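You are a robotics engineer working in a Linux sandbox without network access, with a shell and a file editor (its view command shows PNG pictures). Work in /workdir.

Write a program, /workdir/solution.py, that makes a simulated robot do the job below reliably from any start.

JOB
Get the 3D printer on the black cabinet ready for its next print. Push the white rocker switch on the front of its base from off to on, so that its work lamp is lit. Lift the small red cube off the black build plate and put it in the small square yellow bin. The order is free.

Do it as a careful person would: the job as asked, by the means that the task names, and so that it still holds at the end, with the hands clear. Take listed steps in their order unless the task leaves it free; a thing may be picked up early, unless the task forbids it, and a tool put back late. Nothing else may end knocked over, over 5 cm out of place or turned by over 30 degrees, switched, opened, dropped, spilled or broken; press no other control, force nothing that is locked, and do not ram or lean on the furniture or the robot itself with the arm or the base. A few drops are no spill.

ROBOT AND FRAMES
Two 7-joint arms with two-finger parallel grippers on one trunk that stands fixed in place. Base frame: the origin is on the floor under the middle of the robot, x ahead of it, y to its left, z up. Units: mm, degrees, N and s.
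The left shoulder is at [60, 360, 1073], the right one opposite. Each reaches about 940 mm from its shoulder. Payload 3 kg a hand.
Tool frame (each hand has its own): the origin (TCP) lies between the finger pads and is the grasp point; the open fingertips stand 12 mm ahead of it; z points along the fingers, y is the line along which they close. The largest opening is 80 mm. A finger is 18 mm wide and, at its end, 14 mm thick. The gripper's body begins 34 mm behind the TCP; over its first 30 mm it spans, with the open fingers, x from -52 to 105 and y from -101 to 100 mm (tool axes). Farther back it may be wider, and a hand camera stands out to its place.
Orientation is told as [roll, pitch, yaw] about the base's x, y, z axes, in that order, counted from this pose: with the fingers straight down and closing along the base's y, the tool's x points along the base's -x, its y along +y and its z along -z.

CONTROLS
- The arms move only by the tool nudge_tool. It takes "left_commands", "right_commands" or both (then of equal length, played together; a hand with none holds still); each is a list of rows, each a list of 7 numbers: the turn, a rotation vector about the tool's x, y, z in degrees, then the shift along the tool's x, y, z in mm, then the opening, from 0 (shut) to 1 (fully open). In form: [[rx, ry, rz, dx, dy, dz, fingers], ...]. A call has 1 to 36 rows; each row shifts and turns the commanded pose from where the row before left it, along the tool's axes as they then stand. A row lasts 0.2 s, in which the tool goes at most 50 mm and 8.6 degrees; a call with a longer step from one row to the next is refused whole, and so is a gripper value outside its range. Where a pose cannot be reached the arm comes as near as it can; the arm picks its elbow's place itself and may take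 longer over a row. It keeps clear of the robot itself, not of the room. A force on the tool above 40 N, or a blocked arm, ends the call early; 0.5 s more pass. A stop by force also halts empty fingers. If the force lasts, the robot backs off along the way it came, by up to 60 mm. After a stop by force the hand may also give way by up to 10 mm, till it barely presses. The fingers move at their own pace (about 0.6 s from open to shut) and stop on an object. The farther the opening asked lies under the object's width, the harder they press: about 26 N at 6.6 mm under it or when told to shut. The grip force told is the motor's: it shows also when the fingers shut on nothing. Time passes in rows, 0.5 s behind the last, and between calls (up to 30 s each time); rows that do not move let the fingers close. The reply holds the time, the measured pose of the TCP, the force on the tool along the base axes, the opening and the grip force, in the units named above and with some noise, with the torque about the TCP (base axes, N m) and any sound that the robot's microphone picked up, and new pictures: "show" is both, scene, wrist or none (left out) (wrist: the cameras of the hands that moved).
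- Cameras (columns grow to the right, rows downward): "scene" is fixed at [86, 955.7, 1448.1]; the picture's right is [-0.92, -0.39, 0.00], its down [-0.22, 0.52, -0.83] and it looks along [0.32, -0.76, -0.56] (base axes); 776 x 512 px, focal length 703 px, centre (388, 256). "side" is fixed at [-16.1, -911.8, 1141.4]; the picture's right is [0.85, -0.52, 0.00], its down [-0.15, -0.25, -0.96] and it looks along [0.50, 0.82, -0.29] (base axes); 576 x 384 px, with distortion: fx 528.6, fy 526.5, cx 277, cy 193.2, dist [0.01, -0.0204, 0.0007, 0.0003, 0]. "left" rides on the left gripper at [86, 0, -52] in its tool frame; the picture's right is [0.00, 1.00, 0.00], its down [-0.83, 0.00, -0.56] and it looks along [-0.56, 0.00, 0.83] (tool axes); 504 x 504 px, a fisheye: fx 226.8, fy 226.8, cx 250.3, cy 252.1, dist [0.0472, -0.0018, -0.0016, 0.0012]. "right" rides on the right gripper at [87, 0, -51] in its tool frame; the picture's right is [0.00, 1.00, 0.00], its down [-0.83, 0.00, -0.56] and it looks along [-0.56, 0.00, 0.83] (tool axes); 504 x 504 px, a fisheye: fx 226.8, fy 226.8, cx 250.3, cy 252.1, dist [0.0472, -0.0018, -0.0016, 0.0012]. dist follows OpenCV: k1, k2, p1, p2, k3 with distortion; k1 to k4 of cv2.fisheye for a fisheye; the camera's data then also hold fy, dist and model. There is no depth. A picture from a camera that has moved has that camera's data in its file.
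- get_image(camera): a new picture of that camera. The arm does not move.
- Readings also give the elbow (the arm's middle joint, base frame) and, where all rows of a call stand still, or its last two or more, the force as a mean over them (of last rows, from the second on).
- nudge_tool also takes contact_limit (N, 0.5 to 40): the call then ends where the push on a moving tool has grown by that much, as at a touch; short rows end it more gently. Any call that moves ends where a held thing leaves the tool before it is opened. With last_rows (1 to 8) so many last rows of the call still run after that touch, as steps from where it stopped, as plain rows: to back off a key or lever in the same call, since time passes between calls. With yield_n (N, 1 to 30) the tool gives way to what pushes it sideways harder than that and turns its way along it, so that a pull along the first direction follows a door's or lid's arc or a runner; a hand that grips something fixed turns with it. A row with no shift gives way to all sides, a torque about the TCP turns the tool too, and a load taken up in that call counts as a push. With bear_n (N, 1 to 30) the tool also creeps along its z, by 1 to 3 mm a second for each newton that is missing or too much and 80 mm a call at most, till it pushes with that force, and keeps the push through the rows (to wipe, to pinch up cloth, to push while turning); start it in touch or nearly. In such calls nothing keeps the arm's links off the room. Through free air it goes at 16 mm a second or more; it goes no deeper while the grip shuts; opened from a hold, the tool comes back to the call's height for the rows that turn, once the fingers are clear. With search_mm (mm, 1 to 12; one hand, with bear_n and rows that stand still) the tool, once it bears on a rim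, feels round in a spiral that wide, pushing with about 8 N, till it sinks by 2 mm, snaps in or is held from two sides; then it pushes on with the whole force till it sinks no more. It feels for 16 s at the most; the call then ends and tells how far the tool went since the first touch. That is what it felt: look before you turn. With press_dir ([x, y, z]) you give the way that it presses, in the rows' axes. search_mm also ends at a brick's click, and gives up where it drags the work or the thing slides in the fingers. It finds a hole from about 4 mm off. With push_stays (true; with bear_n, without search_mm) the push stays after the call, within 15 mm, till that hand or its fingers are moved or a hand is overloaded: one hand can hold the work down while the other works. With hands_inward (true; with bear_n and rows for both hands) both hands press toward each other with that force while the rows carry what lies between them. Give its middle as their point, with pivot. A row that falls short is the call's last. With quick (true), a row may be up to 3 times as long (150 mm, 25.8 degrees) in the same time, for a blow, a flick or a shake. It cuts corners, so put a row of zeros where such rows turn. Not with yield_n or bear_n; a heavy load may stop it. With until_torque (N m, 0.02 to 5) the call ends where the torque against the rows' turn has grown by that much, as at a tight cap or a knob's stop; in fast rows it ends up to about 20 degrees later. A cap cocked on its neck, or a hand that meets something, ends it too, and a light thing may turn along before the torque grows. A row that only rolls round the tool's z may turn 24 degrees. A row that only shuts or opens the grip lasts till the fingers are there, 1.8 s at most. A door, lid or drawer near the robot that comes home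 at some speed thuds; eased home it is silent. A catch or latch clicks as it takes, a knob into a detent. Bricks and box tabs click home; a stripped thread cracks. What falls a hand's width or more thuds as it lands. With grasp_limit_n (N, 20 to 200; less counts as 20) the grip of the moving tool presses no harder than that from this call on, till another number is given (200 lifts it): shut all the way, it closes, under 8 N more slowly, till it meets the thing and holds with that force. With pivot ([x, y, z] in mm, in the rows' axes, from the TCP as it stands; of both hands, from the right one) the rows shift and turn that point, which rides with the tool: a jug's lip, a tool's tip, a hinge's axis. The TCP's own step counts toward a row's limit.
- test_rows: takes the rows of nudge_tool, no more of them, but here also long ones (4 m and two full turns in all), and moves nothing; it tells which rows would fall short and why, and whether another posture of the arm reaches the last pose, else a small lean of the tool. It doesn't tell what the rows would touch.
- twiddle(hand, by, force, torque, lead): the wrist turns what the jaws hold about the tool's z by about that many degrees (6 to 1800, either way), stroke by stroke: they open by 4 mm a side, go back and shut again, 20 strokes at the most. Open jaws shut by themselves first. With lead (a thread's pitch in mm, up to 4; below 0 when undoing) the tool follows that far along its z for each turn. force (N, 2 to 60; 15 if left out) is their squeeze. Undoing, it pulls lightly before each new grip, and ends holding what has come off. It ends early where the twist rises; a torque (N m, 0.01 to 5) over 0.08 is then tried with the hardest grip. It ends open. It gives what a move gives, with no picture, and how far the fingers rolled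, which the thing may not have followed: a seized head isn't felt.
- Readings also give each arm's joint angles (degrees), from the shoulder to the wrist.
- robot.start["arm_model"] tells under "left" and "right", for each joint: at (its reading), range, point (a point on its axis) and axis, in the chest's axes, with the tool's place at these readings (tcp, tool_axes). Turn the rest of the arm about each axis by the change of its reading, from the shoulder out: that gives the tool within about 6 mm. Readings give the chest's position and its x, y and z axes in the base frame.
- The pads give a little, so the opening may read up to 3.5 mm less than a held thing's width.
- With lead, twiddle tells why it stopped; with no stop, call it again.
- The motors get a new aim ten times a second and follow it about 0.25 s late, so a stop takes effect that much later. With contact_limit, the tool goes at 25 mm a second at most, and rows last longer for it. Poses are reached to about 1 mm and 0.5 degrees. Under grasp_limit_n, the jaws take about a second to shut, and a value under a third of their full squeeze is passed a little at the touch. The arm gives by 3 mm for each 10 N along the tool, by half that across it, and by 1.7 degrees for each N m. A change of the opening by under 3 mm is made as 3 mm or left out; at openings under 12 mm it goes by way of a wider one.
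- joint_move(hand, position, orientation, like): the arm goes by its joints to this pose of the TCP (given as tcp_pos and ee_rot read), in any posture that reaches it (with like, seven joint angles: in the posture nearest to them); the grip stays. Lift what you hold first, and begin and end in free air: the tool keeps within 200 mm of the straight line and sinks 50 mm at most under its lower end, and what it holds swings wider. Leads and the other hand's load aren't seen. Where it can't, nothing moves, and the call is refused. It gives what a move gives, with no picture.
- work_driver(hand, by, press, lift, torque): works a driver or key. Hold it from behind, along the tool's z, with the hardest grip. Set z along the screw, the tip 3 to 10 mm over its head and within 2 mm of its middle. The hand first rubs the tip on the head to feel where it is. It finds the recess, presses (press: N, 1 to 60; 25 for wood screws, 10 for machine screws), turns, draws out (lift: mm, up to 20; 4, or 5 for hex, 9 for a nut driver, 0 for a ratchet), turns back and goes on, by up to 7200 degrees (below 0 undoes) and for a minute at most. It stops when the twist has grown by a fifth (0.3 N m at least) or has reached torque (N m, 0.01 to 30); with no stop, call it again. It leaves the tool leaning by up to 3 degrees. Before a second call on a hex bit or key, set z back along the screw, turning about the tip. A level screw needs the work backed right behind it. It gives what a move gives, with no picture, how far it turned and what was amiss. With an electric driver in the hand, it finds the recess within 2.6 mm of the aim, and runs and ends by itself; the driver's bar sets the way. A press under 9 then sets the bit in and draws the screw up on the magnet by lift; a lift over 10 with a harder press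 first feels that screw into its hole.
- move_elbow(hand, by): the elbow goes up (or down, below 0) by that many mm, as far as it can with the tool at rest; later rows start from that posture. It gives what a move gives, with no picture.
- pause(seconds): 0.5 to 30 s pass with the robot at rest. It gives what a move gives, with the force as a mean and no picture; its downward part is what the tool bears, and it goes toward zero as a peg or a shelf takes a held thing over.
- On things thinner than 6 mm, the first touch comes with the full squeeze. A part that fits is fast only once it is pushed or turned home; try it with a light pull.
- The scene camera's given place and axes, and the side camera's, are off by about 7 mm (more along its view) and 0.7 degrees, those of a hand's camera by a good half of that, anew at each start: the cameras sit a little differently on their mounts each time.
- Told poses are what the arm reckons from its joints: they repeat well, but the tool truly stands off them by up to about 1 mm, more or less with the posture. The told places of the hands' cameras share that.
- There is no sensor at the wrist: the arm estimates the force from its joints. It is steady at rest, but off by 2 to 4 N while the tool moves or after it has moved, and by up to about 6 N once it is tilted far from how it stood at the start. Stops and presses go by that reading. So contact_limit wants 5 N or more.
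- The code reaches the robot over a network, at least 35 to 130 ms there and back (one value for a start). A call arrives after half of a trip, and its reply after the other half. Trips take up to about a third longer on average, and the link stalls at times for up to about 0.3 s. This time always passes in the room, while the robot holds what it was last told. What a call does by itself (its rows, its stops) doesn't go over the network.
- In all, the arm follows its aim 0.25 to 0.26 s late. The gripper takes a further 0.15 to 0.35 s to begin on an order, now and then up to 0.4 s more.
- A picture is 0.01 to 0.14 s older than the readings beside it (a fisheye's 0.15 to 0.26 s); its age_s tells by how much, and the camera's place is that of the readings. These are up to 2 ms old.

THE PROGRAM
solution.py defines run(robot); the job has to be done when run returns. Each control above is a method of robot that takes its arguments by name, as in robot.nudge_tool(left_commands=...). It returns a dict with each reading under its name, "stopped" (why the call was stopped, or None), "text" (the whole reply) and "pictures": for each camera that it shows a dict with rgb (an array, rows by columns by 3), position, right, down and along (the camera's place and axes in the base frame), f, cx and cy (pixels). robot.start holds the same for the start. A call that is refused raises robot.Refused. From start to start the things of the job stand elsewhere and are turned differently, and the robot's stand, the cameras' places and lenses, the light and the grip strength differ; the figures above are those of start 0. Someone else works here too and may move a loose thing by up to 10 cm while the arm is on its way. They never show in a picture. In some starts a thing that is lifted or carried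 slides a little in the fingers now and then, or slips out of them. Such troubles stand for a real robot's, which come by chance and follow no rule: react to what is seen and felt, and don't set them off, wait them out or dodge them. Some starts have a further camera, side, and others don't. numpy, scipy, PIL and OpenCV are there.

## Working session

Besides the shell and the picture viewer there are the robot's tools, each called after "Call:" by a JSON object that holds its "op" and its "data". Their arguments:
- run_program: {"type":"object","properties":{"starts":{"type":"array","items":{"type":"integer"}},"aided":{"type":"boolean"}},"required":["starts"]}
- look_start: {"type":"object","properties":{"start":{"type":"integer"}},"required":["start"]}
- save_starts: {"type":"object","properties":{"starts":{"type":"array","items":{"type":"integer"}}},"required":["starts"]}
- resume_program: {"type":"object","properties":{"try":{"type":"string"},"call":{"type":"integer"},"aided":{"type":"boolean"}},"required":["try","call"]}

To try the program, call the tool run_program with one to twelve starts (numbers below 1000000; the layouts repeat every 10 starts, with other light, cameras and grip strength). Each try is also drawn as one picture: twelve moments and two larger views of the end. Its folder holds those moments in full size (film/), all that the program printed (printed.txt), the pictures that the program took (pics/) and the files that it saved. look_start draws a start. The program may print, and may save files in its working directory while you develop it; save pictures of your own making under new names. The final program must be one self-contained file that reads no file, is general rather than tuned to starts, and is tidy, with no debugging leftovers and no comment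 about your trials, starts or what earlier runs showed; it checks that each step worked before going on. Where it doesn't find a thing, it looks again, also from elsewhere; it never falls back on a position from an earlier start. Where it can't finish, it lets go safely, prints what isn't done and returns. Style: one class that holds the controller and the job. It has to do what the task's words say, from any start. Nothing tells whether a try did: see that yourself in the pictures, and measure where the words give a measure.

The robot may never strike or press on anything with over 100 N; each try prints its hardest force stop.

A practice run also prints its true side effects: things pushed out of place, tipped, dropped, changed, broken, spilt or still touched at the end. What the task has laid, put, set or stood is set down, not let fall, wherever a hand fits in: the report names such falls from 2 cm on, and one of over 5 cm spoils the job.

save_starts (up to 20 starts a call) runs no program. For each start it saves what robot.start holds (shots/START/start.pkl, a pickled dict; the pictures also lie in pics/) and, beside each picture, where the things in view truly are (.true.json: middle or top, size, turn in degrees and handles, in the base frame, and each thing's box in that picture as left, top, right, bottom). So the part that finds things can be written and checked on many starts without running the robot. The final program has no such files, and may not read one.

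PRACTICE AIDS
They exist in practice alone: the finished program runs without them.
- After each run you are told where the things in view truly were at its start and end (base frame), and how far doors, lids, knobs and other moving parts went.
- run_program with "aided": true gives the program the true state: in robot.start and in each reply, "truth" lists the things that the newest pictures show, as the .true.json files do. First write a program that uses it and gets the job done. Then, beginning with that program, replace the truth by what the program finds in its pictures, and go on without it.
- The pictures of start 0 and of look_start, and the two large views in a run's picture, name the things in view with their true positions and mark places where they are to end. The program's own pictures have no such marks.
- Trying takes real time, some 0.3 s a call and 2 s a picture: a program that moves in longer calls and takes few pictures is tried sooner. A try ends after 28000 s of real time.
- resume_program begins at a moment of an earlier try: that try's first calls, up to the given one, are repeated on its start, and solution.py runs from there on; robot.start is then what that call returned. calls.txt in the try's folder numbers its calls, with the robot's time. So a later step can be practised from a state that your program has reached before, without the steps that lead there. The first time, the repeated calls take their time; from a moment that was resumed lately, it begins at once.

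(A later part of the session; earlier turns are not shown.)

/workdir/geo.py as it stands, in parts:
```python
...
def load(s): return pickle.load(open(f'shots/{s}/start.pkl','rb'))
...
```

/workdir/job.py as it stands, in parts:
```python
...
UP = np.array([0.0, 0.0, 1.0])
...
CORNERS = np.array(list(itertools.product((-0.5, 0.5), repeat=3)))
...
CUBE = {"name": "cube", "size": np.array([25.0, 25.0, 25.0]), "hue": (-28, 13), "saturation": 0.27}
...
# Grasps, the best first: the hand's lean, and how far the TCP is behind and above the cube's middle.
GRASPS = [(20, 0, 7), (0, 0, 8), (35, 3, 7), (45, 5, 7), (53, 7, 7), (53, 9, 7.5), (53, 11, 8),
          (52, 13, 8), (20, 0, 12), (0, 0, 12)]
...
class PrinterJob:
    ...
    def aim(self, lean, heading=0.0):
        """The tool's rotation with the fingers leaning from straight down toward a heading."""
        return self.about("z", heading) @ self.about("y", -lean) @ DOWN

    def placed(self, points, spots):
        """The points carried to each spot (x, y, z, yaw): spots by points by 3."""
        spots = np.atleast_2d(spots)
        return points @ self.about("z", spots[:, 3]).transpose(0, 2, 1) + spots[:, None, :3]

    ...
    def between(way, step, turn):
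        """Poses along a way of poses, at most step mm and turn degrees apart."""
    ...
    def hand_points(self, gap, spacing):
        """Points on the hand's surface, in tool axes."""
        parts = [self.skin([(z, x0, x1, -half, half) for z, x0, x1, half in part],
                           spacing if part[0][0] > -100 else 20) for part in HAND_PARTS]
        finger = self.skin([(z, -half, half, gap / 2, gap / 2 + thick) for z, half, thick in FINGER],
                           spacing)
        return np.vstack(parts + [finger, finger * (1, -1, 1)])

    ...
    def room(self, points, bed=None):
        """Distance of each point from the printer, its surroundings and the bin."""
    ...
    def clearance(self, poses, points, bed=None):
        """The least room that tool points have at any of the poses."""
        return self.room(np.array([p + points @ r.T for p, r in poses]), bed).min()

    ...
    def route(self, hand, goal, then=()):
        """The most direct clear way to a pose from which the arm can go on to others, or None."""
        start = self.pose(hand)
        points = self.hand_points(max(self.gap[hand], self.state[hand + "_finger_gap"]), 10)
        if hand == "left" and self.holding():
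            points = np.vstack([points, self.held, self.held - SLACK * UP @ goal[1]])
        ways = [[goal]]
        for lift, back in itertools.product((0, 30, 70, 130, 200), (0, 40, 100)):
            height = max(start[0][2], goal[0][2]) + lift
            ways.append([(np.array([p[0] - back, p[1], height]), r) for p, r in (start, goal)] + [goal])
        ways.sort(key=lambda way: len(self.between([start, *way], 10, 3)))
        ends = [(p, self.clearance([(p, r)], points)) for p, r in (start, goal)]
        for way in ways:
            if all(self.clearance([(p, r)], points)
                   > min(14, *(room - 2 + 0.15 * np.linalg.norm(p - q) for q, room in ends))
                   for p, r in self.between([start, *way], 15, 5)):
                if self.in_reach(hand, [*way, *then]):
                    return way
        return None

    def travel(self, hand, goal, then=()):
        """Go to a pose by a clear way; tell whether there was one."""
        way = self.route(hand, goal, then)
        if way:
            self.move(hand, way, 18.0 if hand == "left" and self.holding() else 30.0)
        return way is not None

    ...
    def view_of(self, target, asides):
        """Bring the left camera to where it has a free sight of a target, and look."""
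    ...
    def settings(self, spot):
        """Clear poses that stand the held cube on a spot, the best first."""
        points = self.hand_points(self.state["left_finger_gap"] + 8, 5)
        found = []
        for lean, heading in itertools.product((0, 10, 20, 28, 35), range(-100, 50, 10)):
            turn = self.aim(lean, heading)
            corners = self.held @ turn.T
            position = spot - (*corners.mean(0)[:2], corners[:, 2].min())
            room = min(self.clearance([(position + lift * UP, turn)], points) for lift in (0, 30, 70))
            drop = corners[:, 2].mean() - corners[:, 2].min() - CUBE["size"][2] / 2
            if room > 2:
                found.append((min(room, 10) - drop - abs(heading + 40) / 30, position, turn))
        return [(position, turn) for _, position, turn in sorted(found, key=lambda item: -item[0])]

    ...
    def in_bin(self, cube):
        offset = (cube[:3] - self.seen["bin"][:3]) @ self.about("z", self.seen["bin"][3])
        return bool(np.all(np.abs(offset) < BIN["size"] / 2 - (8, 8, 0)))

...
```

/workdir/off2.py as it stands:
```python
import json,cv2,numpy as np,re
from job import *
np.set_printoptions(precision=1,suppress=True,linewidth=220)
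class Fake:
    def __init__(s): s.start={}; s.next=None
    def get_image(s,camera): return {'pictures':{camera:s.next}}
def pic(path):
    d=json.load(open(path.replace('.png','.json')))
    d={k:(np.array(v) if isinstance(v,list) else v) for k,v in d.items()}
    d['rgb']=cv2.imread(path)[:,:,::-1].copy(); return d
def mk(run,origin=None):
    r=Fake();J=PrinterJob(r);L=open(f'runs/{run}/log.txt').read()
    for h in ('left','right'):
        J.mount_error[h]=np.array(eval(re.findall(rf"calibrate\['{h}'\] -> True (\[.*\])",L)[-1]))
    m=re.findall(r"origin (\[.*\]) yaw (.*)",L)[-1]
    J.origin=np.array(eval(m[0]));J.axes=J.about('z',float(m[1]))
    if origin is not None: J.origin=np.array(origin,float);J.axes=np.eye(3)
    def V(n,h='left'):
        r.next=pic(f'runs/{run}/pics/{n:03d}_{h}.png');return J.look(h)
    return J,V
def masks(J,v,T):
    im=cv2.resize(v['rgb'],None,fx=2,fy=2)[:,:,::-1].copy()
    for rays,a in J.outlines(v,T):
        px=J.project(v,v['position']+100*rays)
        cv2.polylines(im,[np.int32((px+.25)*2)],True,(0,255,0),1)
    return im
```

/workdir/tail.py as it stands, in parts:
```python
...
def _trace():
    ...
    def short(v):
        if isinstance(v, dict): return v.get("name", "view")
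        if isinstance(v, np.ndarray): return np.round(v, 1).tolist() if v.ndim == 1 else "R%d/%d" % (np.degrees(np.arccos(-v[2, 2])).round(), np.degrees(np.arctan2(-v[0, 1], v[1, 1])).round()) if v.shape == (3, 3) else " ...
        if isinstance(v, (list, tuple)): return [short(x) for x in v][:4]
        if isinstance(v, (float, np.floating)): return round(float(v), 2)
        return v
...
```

```bash
cd /workdir && sed -n 60,400p runs/021_start29/calls.txt | awk '{print $4}' | uniq -c | head -30; sed -n 55,64p runs/021_start29/log.txt | cut -c1-200;  grep -n "travel" runs/021_start29/log.txt | cut -c1-200 | tail -30; grep -n "travel" runs/021_start23/log.txt | cut -c1-200 | head -30
```

```text
      1 get_image
      1 test_rows
      1 nudge_tool
      1 get_image
      1 test_rows
      1 nudge_tool
      1 get_image
      3 nudge_tool
      1 get_image
      1 test_rows
      4 nudge_tool
      1 test_rows
      1 nudge_tool
      1 get_image
      1 nudge_tool
      1 test_rows
      6 nudge_tool
      1 test_rows
      1 nudge_tool
      1 get_image
      1 test_rows
      1 nudge_tool
      1 test_rows
      1 nudge_tool
[68] slide_bed[75.0] -> None bed 73.3
[68] bring_out[[190.3, -1.5, 146.9, -0.8]] -> None
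[68] pick[[190.3, -1.5, 146.9, -0.8]] -> None
[68] move_cube[] -> False
[70] set_gap['left', 48.0] -> None at [[-12.1, 20.5, 290.2], 'R15/0'] gap 48.4 F [0.0, 0.2, -2.6]
[70] fit['cube', [116.1, -2.6, 146.9, 0.0], [25, 15, 1, 50]] -> [[115.4, -2.2, 147.9, 1.0], 0.18]
[70] candidates['view', 'cube'] -> [[115.4, -2.2, 147.9, 1.0]]
[72] travel['left', [[92.5, 57.8, 277.5], 'R22/0']] -> True
[73] travel['left', [[92.5, -2.2, 277.5], 'R22/0']] -> True
[73] fit['cube', [115.4, -2.2, 147.9, 1.0], [35, 25, 15, 50]] -> [[119.9, -2.4, 144.8, 0.6], 0.28]
7:[10] travel['right', [[-10.0, -130.0, 148.0], 'R8/0']] -> True
14:[34] travel['right', [[-177.8, -308.6, 399.5], 'R0/0']] -> True
19:[39] travel['left', [[21.6, 337.9, 148.7], 'R2/0']] -> True
20:[40] travel['left', [[21.6, 257.9, 148.7], 'R2/0']] -> True
27:[43] travel['left', [[10.0, 40.0, 335.0], 'R25/0']] -> True
30:[46] travel['left', [[108.1, 58.4, 255.6], 'R47/0']] -> True
31:[47] travel['left', [[108.1, -1.6, 255.6], 'R47/0']] -> True
36:[50] travel['left', [[60.0, 20.0, 290.0], 'R15/0']] -> True
39:[55] travel['left', [[132.3, 40.5, 162.0], 'R38/0'], [[[69.0, 40.5, 149.4], 'R38/0']]] -> True
53:[68] travel['left', [[-11.8, 20.0, 290.0], 'R15/0']] -> True
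62:[72] travel['left', [[92.5, 57.8, 277.5], 'R22/0']] -> True
63:[73] travel['left', [[92.5, -2.2, 277.5], 'R22/0']] -> True
68:[75] travel['left', [[103.7, -2.6, 196.2], 'R20/1'], [[[119.1, -2.3, 153.9], 'R20/1']]] -> True
117:[104] travel['left', [[39.1, 121.1, 147.3], 'R28/0']] -> True
126:[114] travel['left', [[-13.3, 20.0, 290.0], 'R15/0']] -> True
129:[118] travel['left', [[62.0, 39.7, 162.0], 'R38/0'], [[[139.0, 39.7, 149.4], 'R38/0']]] -> True
138:[131] travel['left', [[55.1, 20.0, 290.0], 'R15/0']] -> True
142:[134] travel['left', [[-172.9, 351.4, 399.5], 'R0/0']] -> True
144:[135] travel['right', [[-177.8, -308.6, 399.5], 'R0/0']] -> True
7:[11] travel['right', [[-10.0, -130.0, 148.0], 'R8/0']] -> True
14:[35] travel['right', [[-178.1, -257.6, 399.8], 'R0/-1']] -> True
19:[39] travel['left', [[-31.0, 413.4, 148.6], 'R2/0']] -> True
20:[41] travel['left', [[-31.0, 333.4, 148.6], 'R2/0']] -> True
27:[45] travel['left', [[10.0, 40.0, 335.0], 'R25/0']] -> True
30:[47] travel['left', [[107.7, 57.4, 255.6], 'R47/0']] -> True
31:[48] travel['left', [[107.7, -2.6, 255.6], 'R47/0']] -> True
36:[51] travel['left', [[60.0, 20.0, 290.0], 'R15/0']] -> True
39:[53] travel['left', [[133.1, 39.4, 162.0], 'R38/0'], [[[69.0, 39.4, 149.4], 'R38/0']]] -> False
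47:[58] travel['left', [[110.9, 57.7, 253.8], 'R47/0']] -> True
48:[59] travel['left', [[110.9, -2.3, 253.8], 'R47/0']] -> True
53:[61] travel['left', [[141.9, -3.4, 182.0], 'R53/1'], [[[177.8, -2.7, 154.9], 'R53/1']]] -> True
64:[76] travel['left', [[-50.4, 354.8, 104.6], 'R0/-50'], [[[-50.4, 354.8, 34.6], 'R0/-50']]] -> True
77:[88] travel['left', [[-27.6, 415.6, 148.6], 'R2/0']] -> True
79:[90] travel['left', [[-27.6, 335.6, 148.6], 'R2/0']] -> True
87:[94] travel['left', [[-50.1, 354.1, 104.6], 'R0/-50'], [[[-50.1, 354.1, 34.6], 'R0/-50']]] -> True
107:[108] travel['left', [[-27.3, 415.6, 148.6], 'R2/0']] -> True
108:[110] travel['left', [[-27.3, 335.6, 148.6], 'R2/0']] -> True
116:[113] travel['left', [[-169.8, 402.4, 399.8], 'R0/-1']] -> True
118:[114] travel['right', [[-178.1, -257.6, 399.8], 'R0/-1']] -> True
```

```bash
cd /workdir && cat > t20.py <<'E'
from off2 import *
J,V=mk('021_start29')
J.bed=73.3; J.seen['bin']=np.array([0.3,276.2,20,3.5])
cube=np.array([119.1,-2.3,146.9,1.2]); turn=J.aim(20,1); reached=np.array([119.3,-1.2,155.1])
J.held=(J.placed(CORNERS*CUBE['size'],cube)[0]-reached)@turn
J.state['left_finger_gap']=25.1
pts=J.hand_points(33.1,5)
spot=np.array([0.3,276.2,3.0])
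for lean in (-10,0,10,20,28,35):
    row=[]
    for heading in range(-100,110,10):
        t=J.aim(lean,heading); c=J.held@t.T
        p=spot-(*c.mean(0)[:2],c[:,2].min())
        row.append(min(J.clearance([(p+l*UP,t)],pts) for l in (0,30,70)))
    print(lean,np.array(row).round(0))
for lean,heading in ((10,-50),(0,-50),(20,-50),(10,0),(10,-90)):
    t=J.aim(lean,heading); c=J.held@t.T
    p=spot-(*c.mean(0)[:2],c[:,2].min())
    P=p+pts@t.T; r=J.room(P); i=r.argmin(); print(lean,heading,p,pts[i],P[i],r[i])
E
python t20.py
```

```text
-10 [ -0.   1.  -1.  -1. -18. -29. -23. -16.  -8. -10. -18. -20. -29. -22.  -8.   1.  -0.  -1.  -0.  -1.  -1.]
0 [  1.   1.   1.   1.  -1.  -5.   1.   2.   1.  -1. -12. -16. -16. -15.  -9.  -1.   1.   1.   1.  -9. -10.]
10 [ -1.   0.   0.   1.   1.   2.   2.   1.  -0.  -1.  -4. -16. -15. -18. -14.  -7.  -5.  -0.  -1.  -9. -21.]
20 [ -1.  -0.  -1.  -1.  -1.  -1.  -1.  -1.  -1.  -1.  -0. -12. -16. -17. -19. -15.  -8.  -3.  -1.  -9. -29.]
28 [ -1.  -0.  -1.  -0.  -1.  -1.  -1.  -1.  -1.  -1.  -0.  -5. -15. -18. -21. -20. -14.  -8.  -1.  -9. -29.]
35 [ -1.  -1.  -1.  -1.  -1.  -1.  -1.  -1.  -1.  -1.  -1.  -1. -15. -18. -21. -25. -19. -14.  -8.  -9. -30.]
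10 -50 [  2.2 275.6  25.5] [ 10.1 -40.2 -18. ] [-37.  259.9  41.5] 1.681384508795394
0 -50 [  3.1 274.6  26.7] [ -90.   90. -200.] [129.9 263.5 226.7] -4.8698531534763845
20 -50 [  1.3 276.7  23.7] [ 10.1 -40.2 -18. ] [-39.6 262.9  37.2] -1.3953988832535913
10 0 [  1.9 277.3  25.5] [ -21.6 -100.4  -43.2] [ 15.7 176.9  71.8] -3.7099987908103937
10 -90 [  1.4 274.6  25.5] [  9.8  37.3 -14. ] [ 38.7 286.6  37.6] 0.0407854071329794
```

```bash
cd /workdir && awk '$2>=50 && $2<=58' runs/021_start23/calls.txt; sed -n 34,46p runs/021_start23/log.txt | cut -c1-200; python - <<'E'
import json,glob
for s in range(10):
    f=glob.glob(f'/workdir/shots/{s}/pics/*scene.true.json')[0]
    t=json.load(open(f)); t=t['things'] if isinstance(t,dict) else t
    d={x['name']:x for x in t}
    print(s,[ (n,d[n].get('centre'),d[n].get('yaw')) for n in ('printed bin','test cube') if n in d])
E
```

```text
43 50.7 s nudge_tool
44 50.8 s get_image
45 53.1 s nudge_tool
46 55.5 s nudge_tool
47 55.5 s get_image
48 55.7 s test_rows
49 57.7 s nudge_tool
50 57.7 s get_image
51 57.9 s test_rows
[48] measure['cube', [183.2, -2.6, 147.9, -1.5]] -> [190.4, -2.6, 146.9, 0.7] base [765.3, -70.4, 747.1]
[48] find['cube'] -> [190.4, -2.6, 146.9, 0.7] base [765.3, -70.4, 747.1]
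[51] travel['left', [[60.0, 20.0, 290.0], 'R15/0']] -> True
[51] measure_bed[] -> None bed 1.0
[53] set_gap['left', 0.0] -> None at [[60.0, 20.0, 289.6], 'R15/0'] gap 0.0 F [0.5, -2.7, 0.0]
[53] travel['left', [[133.1, 39.4, 162.0], 'R38/0'], [[[69.0, 39.4, 149.4], 'R38/0']]] -> False
[53] slide_bed[75.0] RAISED there is no clear way to the build plate
[53] bring_out[[190.4, -2.6, 146.9, 0.7]] RAISED there is no clear way to the build plate
[53] pick[[190.4, -2.6, 146.9, 0.7]] RAISED there is no clear way to the build plate
[53] move_cube[] RAISED there is no clear way to the build plate
[56] set_gap['left', 48.0] -> None at [[60.0, 20.0, 289.6], 'R15/0'] gap 47.9 F [0.5, -2.6, 0.0]
[56] fit['cube', [184.9, -2.8, 146.9, 0.0], [25, 15, 1, 50]] -> [[186.4, -2.3, 146.1, 0.7], 0.13]
[56] candidates['view', 'cube'] -> [[186.4, -2.3, 146.1, 0.7]]
0 [('printed bin', [523.0, 334.0, 620.0], 85.0), ('test cube', [763.0, -20.0, 747.0], -90.0)]
1 [('printed bin', [584.0, 305.0, 620.0], -18.0), ('test cube', [763.0, 30.0, 747.0], -90.0)]
2 [('printed bin', [578.0, 340.0, 620.0], -114.0), ('test cube', [763.0, 30.0, 747.0], -90.0)]
3 [('printed bin', [520.0, 284.0, 620.0], -6.0), ('test cube', [763.0, -70.0, 747.0], -90.0)]
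4 [('printed bin', [606.0, 263.0, 620.0], -10.0), ('test cube', [763.0, -70.0, 747.0], -90.0)]
5 [('printed bin', [622.0, 322.0, 620.0], 95.0), ('test cube', [763.0, -20.0, 747.0], -90.0)]
6 [('printed bin', [605.0, 234.0, 620.0], 31.0), ('test cube', [763.0, -70.0, 747.0], -90.0)]
7 [('printed bin', [532.0, 250.0, 620.0], -143.0), ('test cube', [763.0, -70.0, 747.0], -90.0)]
8 [('printed bin', [540.0, 230.0, 620.0], -121.0), ('test cube', [763.0, -20.0, 747.0], -90.0)]
9 [('printed bin', [574.0, 256.0, 620.0], 94.0), ('test cube', [763.0, -20.0, 747.0], -90.0)]
```

```bash
cd /workdir && cat > t21.py <<'E'
from off2 import *
J,V=mk('021_start23')
J.bed=1.0; J.seen['bin']=np.array([-50,354,20,3.5])
pts=J.hand_points(0,10)
start=(np.array([60,20,289.6]),J.aim(15)); goal=(np.array([133.1,39.4,162]),J.aim(38))
ends=[(p,J.clearance([(p,r)],pts)) for p,r in (start,goal)]
print(ends)
for p,r in J.between([start,goal],15,5):
    P=p+pts@r.T; c=J.room(P); i=c.argmin()
    print(p,pts[i],P[i],c[i].round(1), min(14,*(room-2+.15*np.linalg.norm(p-q) for q,room in ends)))
E
python t21.py
```

```text
[(array([ 60. ,  20. , 289.6]), np.float64(47.67812594523451)), (array([133.1,  39.4, 162. ]), np.float64(12.602917678788401))]
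[ 60.   20.  289.6] [ -32. -102.  -80.] [ 70.2 -82.  375.2] 47.7 14
[ 67.3  21.9 276.8] [-52. -21. -45.] [103.6   0.9 335.3] 43.4 14
[ 74.6  23.9 264.1] [-52. -21. -45.] [108.5   2.9 323.9] 38.5 14
[ 81.9  25.8 251.3] [-52. -21. -45.] [113.4   4.8 312.5] 33.6 14
[ 89.2  27.8 238.6] [-52. -21. -45.] [118.2   6.8 300.9] 28.8 14
[ 96.5  29.7 225.8] [-52. -21. -45.] [123.    8.7 289.3] 24.0 14
[103.9  31.6 213. ] [-52. -21. -45.] [127.7  10.6 277.5] 19.3 14
[111.2  33.6 200.3] [-52. -21. -45.] [132.5  12.6 265.7] 14.5 14
[118.5  35.5 187.5] [-52. -21. -45.] [137.1  14.5 253.7] 9.9 14
[125.8  37.5 174.8] [-52. -21. -45.] [141.8  16.5 241.6] 9.0 12.827864700629593
[133.1  39.4 162. ] [ 9.  0. 12.] [133.4  39.4 147. ] 12.6 10.602917678788401
```

```bash
cd /workdir && sed -i 's/np.arccos(-v\[2, 2\])/np.arccos(np.clip(-v[2, 2], -1, 1))/' tail.py && python - <<'E'
s=open('job.py').read()
s=s.replace('''        for way in ways:
            if all(self.clearance([(p, r)], points)
                   > min(14, *(room - 2 + 0.15 * np.linalg.norm(p - q) for q, room in ends))
                   for p, r in self.between([start, *way], 15, 5)):
''','''        for margin, way in itertools.product((14, 7), ways):
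            if all(self.clearance([(p, r)], points)
                   > min(margin, *(room - 2 + 0.15 * np.linalg.norm(p - q) for q, room in ends))
                   for p, r in self.between([start, *way], 15, 5)):
''')
s=s.replace('''        for lean, heading in itertools.product((0, 10, 20, 28, 35), range(-100, 50, 10)):
            turn = self.aim(lean, heading)
            corners = self.held @ turn.T
            position = spot - (*corners.mean(0)[:2], corners[:, 2].min())
            room = min(self.clearance([(position + lift * UP, turn)], points) for lift in (0, 30, 70))
            drop = corners[:, 2].mean() - corners[:, 2].min() - CUBE["size"][2] / 2
            if room > 2:
                found.append((min(room, 10) - drop - abs(heading + 40) / 30, position, turn))
''','''        for lean, heading in itertools.product((0, 10, 20, 28, 35), range(-100, 50, 10)):
            turn = self.aim(lean, heading)
            corners = self.held @ turn.T
            position = spot - (*corners.mean(0)[:2], corners[:, 2].min())
            drop = corners[:, 2].mean() - corners[:, 2].min() - CUBE["size"][2] / 2
            rooms = [self.clearance([(position + lift * UP, turn)], points) for lift in (0, 8, 30, 70)]
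            if min(rooms[1:]) > 2 and rooms[0] > -3:
                found.append((min(*rooms, 10) - drop - abs(heading + 40) / 30, position, turn))
''')
open('job.py','w').write(s)
E
cat > kin.py <<'E'
"""kinematic dry run of the planning with truth in place of vision"""
import sys, numpy as np, multiprocessing as mp
from job import *
np.set_printoptions(precision=1,suppress=True,linewidth=220)
BINS=[(523,334,85,-20),(584,305,-18,30),(578,340,-114,30),(520,284,-6,-70),(606,263,-10,-70),(622,322,95,-20),(605,234,31,-70),(532,250,-143,-70),(540,230,-121,-20),(574,256,94,-20)]
class R:
    start={}
    class Refused(Exception): pass
class K(PrinterJob):
    def __init__(s,cube,bin_,rng):
        super().__init__(R()); s.cube=np.array(cube,float); s.bin=np.array(bin_,float); s.tbed=0; s.rng=rng; s.ev=[]
        s.P={'left':(np.array([-86.,220,380]),s.aim(15)),'right':(np.array([-178.,-300,400]),s.aim(0))}
        s.state.update(left_finger_gap=80.,right_finger_gap=0.); s.grip=None; s.origin=np.array([576.,-20,600]); s.minroom=99
    def pose(s,h): return s.P[h]
    def in_reach(s,h,w): return True
    def look(s,h): return True
    def play(s,h,rows,**o):
        p,r=s.P[h]
        for row in rows:
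            d=r@np.array(row[3:6]); low=(p+d+s.hand_points(0,20)[:, :]@r.T)
            p=p+d; r=r@Rotation.from_rotvec(row[:3],degrees=True).as_matrix()
            if s.grip is not None:
                c=p+s.grip@r.T; s.cube[:3]=c.mean(0)
                if o and c[:,2].min()<3 and d[2]<0: s.P[h]=(p,r); return 'touch'
            elif s.gap[h]==0 and o.get('contact_limit')==6 and p[2]<149.4: s.P[h]=(p,r); return 'touch'
            elif s.gap[h]==0 and o.get('contact_limit')==16: s.tbed-=d[0]; s.cube[0]+=d[0]*(s.cube[2]>140)
        s.P[h]=(p,r)
    def set_gap(s,h,g):
        s.gap[h]=g; p,r=s.P[h]
        if g==0 and np.linalg.norm(p-s.cube[:3])<25:
            s.state[h+'_finger_gap']=25.; s.grip=(s.placed(CORNERS*25,s.cube)[0]-p)@r; s.ev.append('grasp R%d/%d b%.0f'%(np.degrees(np.arccos(min(1,-r[2,2]))).round(),np.degrees(np.arctan2(-r[0,1],r[1,1])).round(),np.linalg.norm((p-s.cube[:3])[:2])))
        else:
            if s.grip is not None: s.cube[2]=15.5; s.ev.append('put R%d/%d room %.1f'%(np.degrees(np.arccos(min(1,-r[2,2]))).round(),np.degrees(np.arctan2(-r[0,1],r[1,1])).round(),s.clearance([(p,r)],s.hand_points(33,5))))
            s.state[h+'_finger_gap']=g; s.grip=None
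    def still_there(s,*a): return True
    def grip_is_firm(s): return True
    def find(s,t):
        x=(s.cube if t is CUBE else s.bin)+s.rng.uniform(-2.5,2.5,4)*(1,1,0,1)
        if not (t is CUBE and s.in_bin(x)):
            for a in ((60,85,35),(-20,0,-45)):
                if s.view_of(x[:3],a) is None: raise LookupError('no view of '+t['name'])
        s.seen[t['name']]=x; return x
    def measure_bed(s):
        if not any(s.travel('left',(np.array([60-s.bed,y,z]),s.aim(15))) for y,z in ((20,290),(60,340))): raise RuntimeError('no bed view')
        s.bed=s.tbed+s.rng.uniform(0,4); s.ev.append('bed%.0f'%s.bed)
    def attempt(s,step,times,*a):
        for i in range(min(times,6)):
            try:
                if step(*a): return True
            except (RuntimeError,LookupError) as e: s.ev.append('!'+str(e))
        return False
def one(k):
    rng=np.random.default_rng(k); bx,by,yaw,cy=BINS[k%10]
    while True:
        a=rng.uniform(0,2*np.pi); d=rng.uniform(30,100)*(k//10%3>0)
        c=np.array([187+d*np.cos(a),d*np.sin(a),146.9,rng.uniform(-25,25)*(d>0)])
        if c[0]>140: break
    J=K(c,(bx-576,by-cy,20,yaw),rng)
    ok=J.attempt(J.move_cube,20); ok2=J.attempt(J.restore_bed,2); ok3=J.attempt(J.withdraw,2,'left')
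    return f"{k} {'OK ' if ok and ok2 and ok3 else 'FAIL'} cube {c} "+' | '.join(J.ev)
if __name__=='__main__':
    with mp.Pool() as P:
        for l in P.imap(one,range(int(sys.argv[1]),int(sys.argv[2]))): print(l,flush=True)
E
nproc; time OMP_NUM_THREADS=1 timeout 550 python kin.py 0 60
```

```text
2
0 OK  cube [187.   -0.  146.9  -0. ] grasp R53/2 b10 | put R0/-50 room 7.3
1 OK  cube [187.   -0.  146.9  -0. ] grasp R53/1 b7 | put R10/-60 room 4.2
2 OK  cube [187.    0.  146.9   0. ] grasp R53/0 b9 | put R0/-70 room 6.1
3 OK  cube [187.    0.  146.9   0. ] grasp R53/-1 b9 | put R0/-50 room 6.0
4 OK  cube [187.   -0.  146.9   0. ] grasp R53/2 b9 | put R0/-50 room 5.5
5 OK  cube [187.   -0.  146.9   0. ] grasp R53/1 b10 | put R0/-40 room 6.1
6 OK  cube [187.   -0.  146.9  -0. ] grasp R53/-2 b8 | put R0/-10 room 5.6
7 OK  cube [187.   -0.  146.9   0. ] grasp R53/-1 b10 | put R0/-10 room 7.3
8 OK  cube [187.    0.  146.9  -0. ] grasp R53/-1 b8 | put R0/-80 room 5.4
9 OK  cube [187.   -0.  146.9   0. ] grasp R53/0 b9 | put R0/-30 room 5.6
10 OK  cube [229.8 -12.2 146.9  16.4] bed1 | bed196 | grasp R20/15 b2 | put R0/-50 room 1.5 | bed195 | bed5
11 OK  cube [231.9  46.9 146.9   5.1] bed2 | bed176 | grasp R20/6 b2 | put R10/-40 room 0.1 | bed175 | bed4
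12 OK  cube [186.5  96.3 146.9 -15.5] bed2 | bed93 | grasp R35/-16 b4 | put R0/-70 room 4.4 | bed97 | bed4
13 OK  cube [246.3 -67.5 146.9  15.6] bed3 | bed232 | grasp R20/16 b2 | put R0/-50 room 3.7 | bed236 | bed1
14 OK  cube [213.9 -48.3 146.9  10.1] bed0 | bed197 | grasp R20/9 b1 | put R0/-50 room 3.0 | bed195 | bed5
15 OK  cube [156.3 -81.5 146.9  -7.8] bed3 | bed114 | grasp R20/-8 b3 | put R0/-40 room 1.5 | bed115 | bed3
16 OK  cube [144.5  60.  146.9 -23.9] grasp R45/-23 b7 | put R0/-10 room 4.9
17 OK  cube [210.2 -34.1 146.9   2.9] bed2 | bed193 | grasp R20/3 b3 | put R0/-10 room 1.3 | bed196 | bed3
18 OK  cube [272.   48.6 146.9   3.2] bed4 | bed211 | grasp R20/4 b1 | put R0/-80 room 1.1 | bed214 | bed5
19 OK  cube [235.1  19.1 146.9  10.9] bed3 | bed175 | grasp R20/13 b0 | put R10/-40 room 1.9 | bed174 | bed6
20 OK  cube [175.3  61.2 146.9 -18.9] grasp R53/-6 b5 | put R0/-50 room 5.1
21 OK  cube [201.1 -71.  146.9  10.5] bed3 | bed136 | grasp R20/0 b2 | put R10/-60 room 1.2 | bed134 | bed6
22 OK  cube [157.7  32.7 146.9 -20.6] grasp R53/-20 b5 | put R0/-70 room 4.1
23 OK  cube [161.2 -70.3 146.9 -18.6] bed1 | bed74 | grasp R20/-18 b1 | put R0/-50 room 3.3 | bed74 | bed8
24 OK  cube [158.8  51.1 146.9   3.7] grasp R45/5 b7 | put R0/-50 room 4.8
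25 OK  cube [203.   25.4 146.9 -14.2] bed4 | bed73 | grasp R35/-14 b2 | put R0/-40 room 3.1 | bed74 | bed5
26 OK  cube [140.7   2.4 146.9 -21.6] grasp R45/-22 b7 | put R0/-10 room 4.7
27 OK  cube [170.2 -49.2 146.9 -18.9] bed1 | bed78 | grasp R20/-18 b2 | put R0/-10 room 1.7 | bed77 | bed3
28 OK  cube [241.9 -73.8 146.9  13.3] bed3 | bed215 | grasp R20/12 b3 | put R0/-70 room 2.9 | bed215 | bed4
29 OK  cube [249.2  20.2 146.9   1. ] bed2 | bed196 | grasp R20/3 b2 | put R10/-40 room 1.7 | bed196 | bed4
30 OK  cube [187.    0.  146.9  -0. ] grasp R53/-1 b9 | put R0/-50 room 6.0
31 OK  cube [187.   -0.  146.9   0. ] grasp R53/0 b9 | put R0/-20 room 4.4
32 OK  cube [187.    0.  146.9  -0. ] grasp R53/-1 b8 | put R0/-70 room 5.2
33 OK  cube [187.    0.  146.9   0. ] grasp R53/-1 b9 | put R0/-50 room 7.8
34 OK  cube [187.    0.  146.9  -0. ] grasp R53/2 b9 | put R0/-50 room 6.7
35 OK  cube [187.    0.  146.9   0. ] grasp R53/2 b9 | put R0/-40 room 7.4
36 OK  cube [187.    0.  146.9   0. ] grasp R53/-1 b9 | put R0/-30 room 4.3
37 OK  cube [187.   -0.  146.9  -0. ] grasp R53/2 b9 | put R0/-10 room 5.3
38 OK  cube [187.    0.  146.9   0. ] grasp R53/-2 b9 | put R0/-70 room 6.7
39 OK  cube [187.   -0.  146.9  -0. ] grasp R53/1 b9 | put R10/-40 room 3.9
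40 OK  cube [177.1 -77.9 146.9  22.1] bed0 | bed137 | grasp R20/21 b3 | put R0/-50 room 3.7 | bed136 | bed5
41 OK  cube [267.3 -23.8 146.9 -18.7] bed3 | bed233 | grasp R20/-17 b1 | put R10/-60 room 1.3 | bed233 | bed7
42 OK  cube [196.1 -60.  146.9  17.9] bed4 | bed154 | grasp R20/18 b2 | put R0/-70 room 1.1 | bed152 | bed6
43 OK  cube [168.  -27.  146.9 -24. ] bed4 | bed73 | grasp R35/-25 b4 | put R0/-50 room 4.8 | bed72 | bed5
44 OK  cube [221.5  33.5 146.9  -4.7] bed2 | bed157 | grasp R20/-3 b2 | put R10/-60 room 1.0 | bed155 | bed8
45 OK  cube [211.8 -60.8 146.9  14. ] bed4 | bed193 | grasp R20/12 b2 | put R0/-40 room 1.5 | bed192 | bed5
46 OK  cube [216.4 -19.8 146.9 -11.4] bed2 | bed176 | grasp R20/-14 b3 | put R0/-10 room 3.1 | bed175 | bed5
47 OK  cube [182.7 -82.6 146.9  -1.7] bed3 | bed154 | grasp R20/-3 b2 | put R0/-10 room 1.7 | bed156 | bed5
48 OK  cube [161.1 -71.1 146.9  18.2] bed1 | bed116 | grasp R20/17 b1 | put R0/-80 room 1.0 | bed115 | bed5
49 OK  cube [140.4  54.3 146.9  -5.4] grasp R35/-3 b1 | put R10/-40 room 1.4
50 OK  cube [207.6 -85.9 146.9   2.4] bed2 | bed195 | grasp R20/3 b3 | put R0/-50 room 3.4 | bed194 | bed6
51 OK  cube [235.2 -18.2 146.9 -12.3] bed3 | bed192 | grasp R20/-14 b1 | put R10/-60 room 1.7 | bed193 | bed4
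52 OK  cube [255.5   2.8 146.9  23.4] bed4 | bed191 | grasp R20/21 b0 | put R0/-70 room 3.1 | bed193 | bed4
53 OK  cube [267.1   5.6 146.9  -8.4] bed1 | bed216 | grasp R20/-6 b2 | put R0/-50 room 3.7 | bed217 | bed4
54 OK  cube [198.4  65.3 146.9 -21. ] bed3 | bed73 | grasp R35/-19 b5 | put R10/-50 room 2.9 | bed75 | bed6
55 OK  cube [231.9 -79.1 146.9 -14.1] bed2 | bed193 | grasp R20/-14 b2 | put R0/-40 room 3.6 | bed195 | bed5
56 OK  cube [182.3 -30.8 146.9  24. ] bed2 | bed136 | grasp R20/23 b3 | put R0/-10 room 3.1 | bed135 | bed4
57 OK  cube [161.8 -57.5 146.9  17.1] bed2 | bed97 | grasp R35/15 b1 | put R0/-10 room 3.2 | bed96 | bed3
58 OK  cube [153.8  85.4 146.9 -12.8] grasp R45/-1 b7 | put R0/-80 room 5.9
59 OK  cube [156.1  30.  146.9 -17. ] grasp R45/-17 b6 | put R10/-40 room 3.8
real	1m27.619s
user	2m53.248s
sys	0m0.054s
```

```bash
cd /workdir && grep -n "margin\|rooms" job.py && grep -c "np.clip(-v" tail.py && sed -i 's/^GRASPS = \[(20, 0, 7), (0, 0, 8), /GRASPS = [(20, 0, 9), (0, 0, 9), /' job.py && grep -n "^GRASPS" -A1 job.py && cat job.py tail.py > solution.py && python -c "import ast;ast.parse(open('solution.py').read())"
```

```text
272:        for margin, way in itertools.product((14, 7), ways):
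274:                   > min(margin, *(room - 2 + 0.15 * np.linalg.norm(p - q) for q, room in ends))
680:            rooms = [self.clearance([(position + lift * UP, turn)], points) for lift in (0, 8, 30, 70)]
681:            if min(rooms[1:]) > 2 and rooms[0] > -3:
682:                found.append((min(*rooms, 10) - drop - abs(heading + 40) / 30, position, turn))
1
89:GRASPS = [(20, 0, 9), (0, 0, 9), (35, 3, 7), (45, 5, 7), (53, 7, 7), (53, 9, 7.5), (53, 11, 8),
90-          (52, 13, 8), (20, 0, 12), (0, 0, 12)]
```

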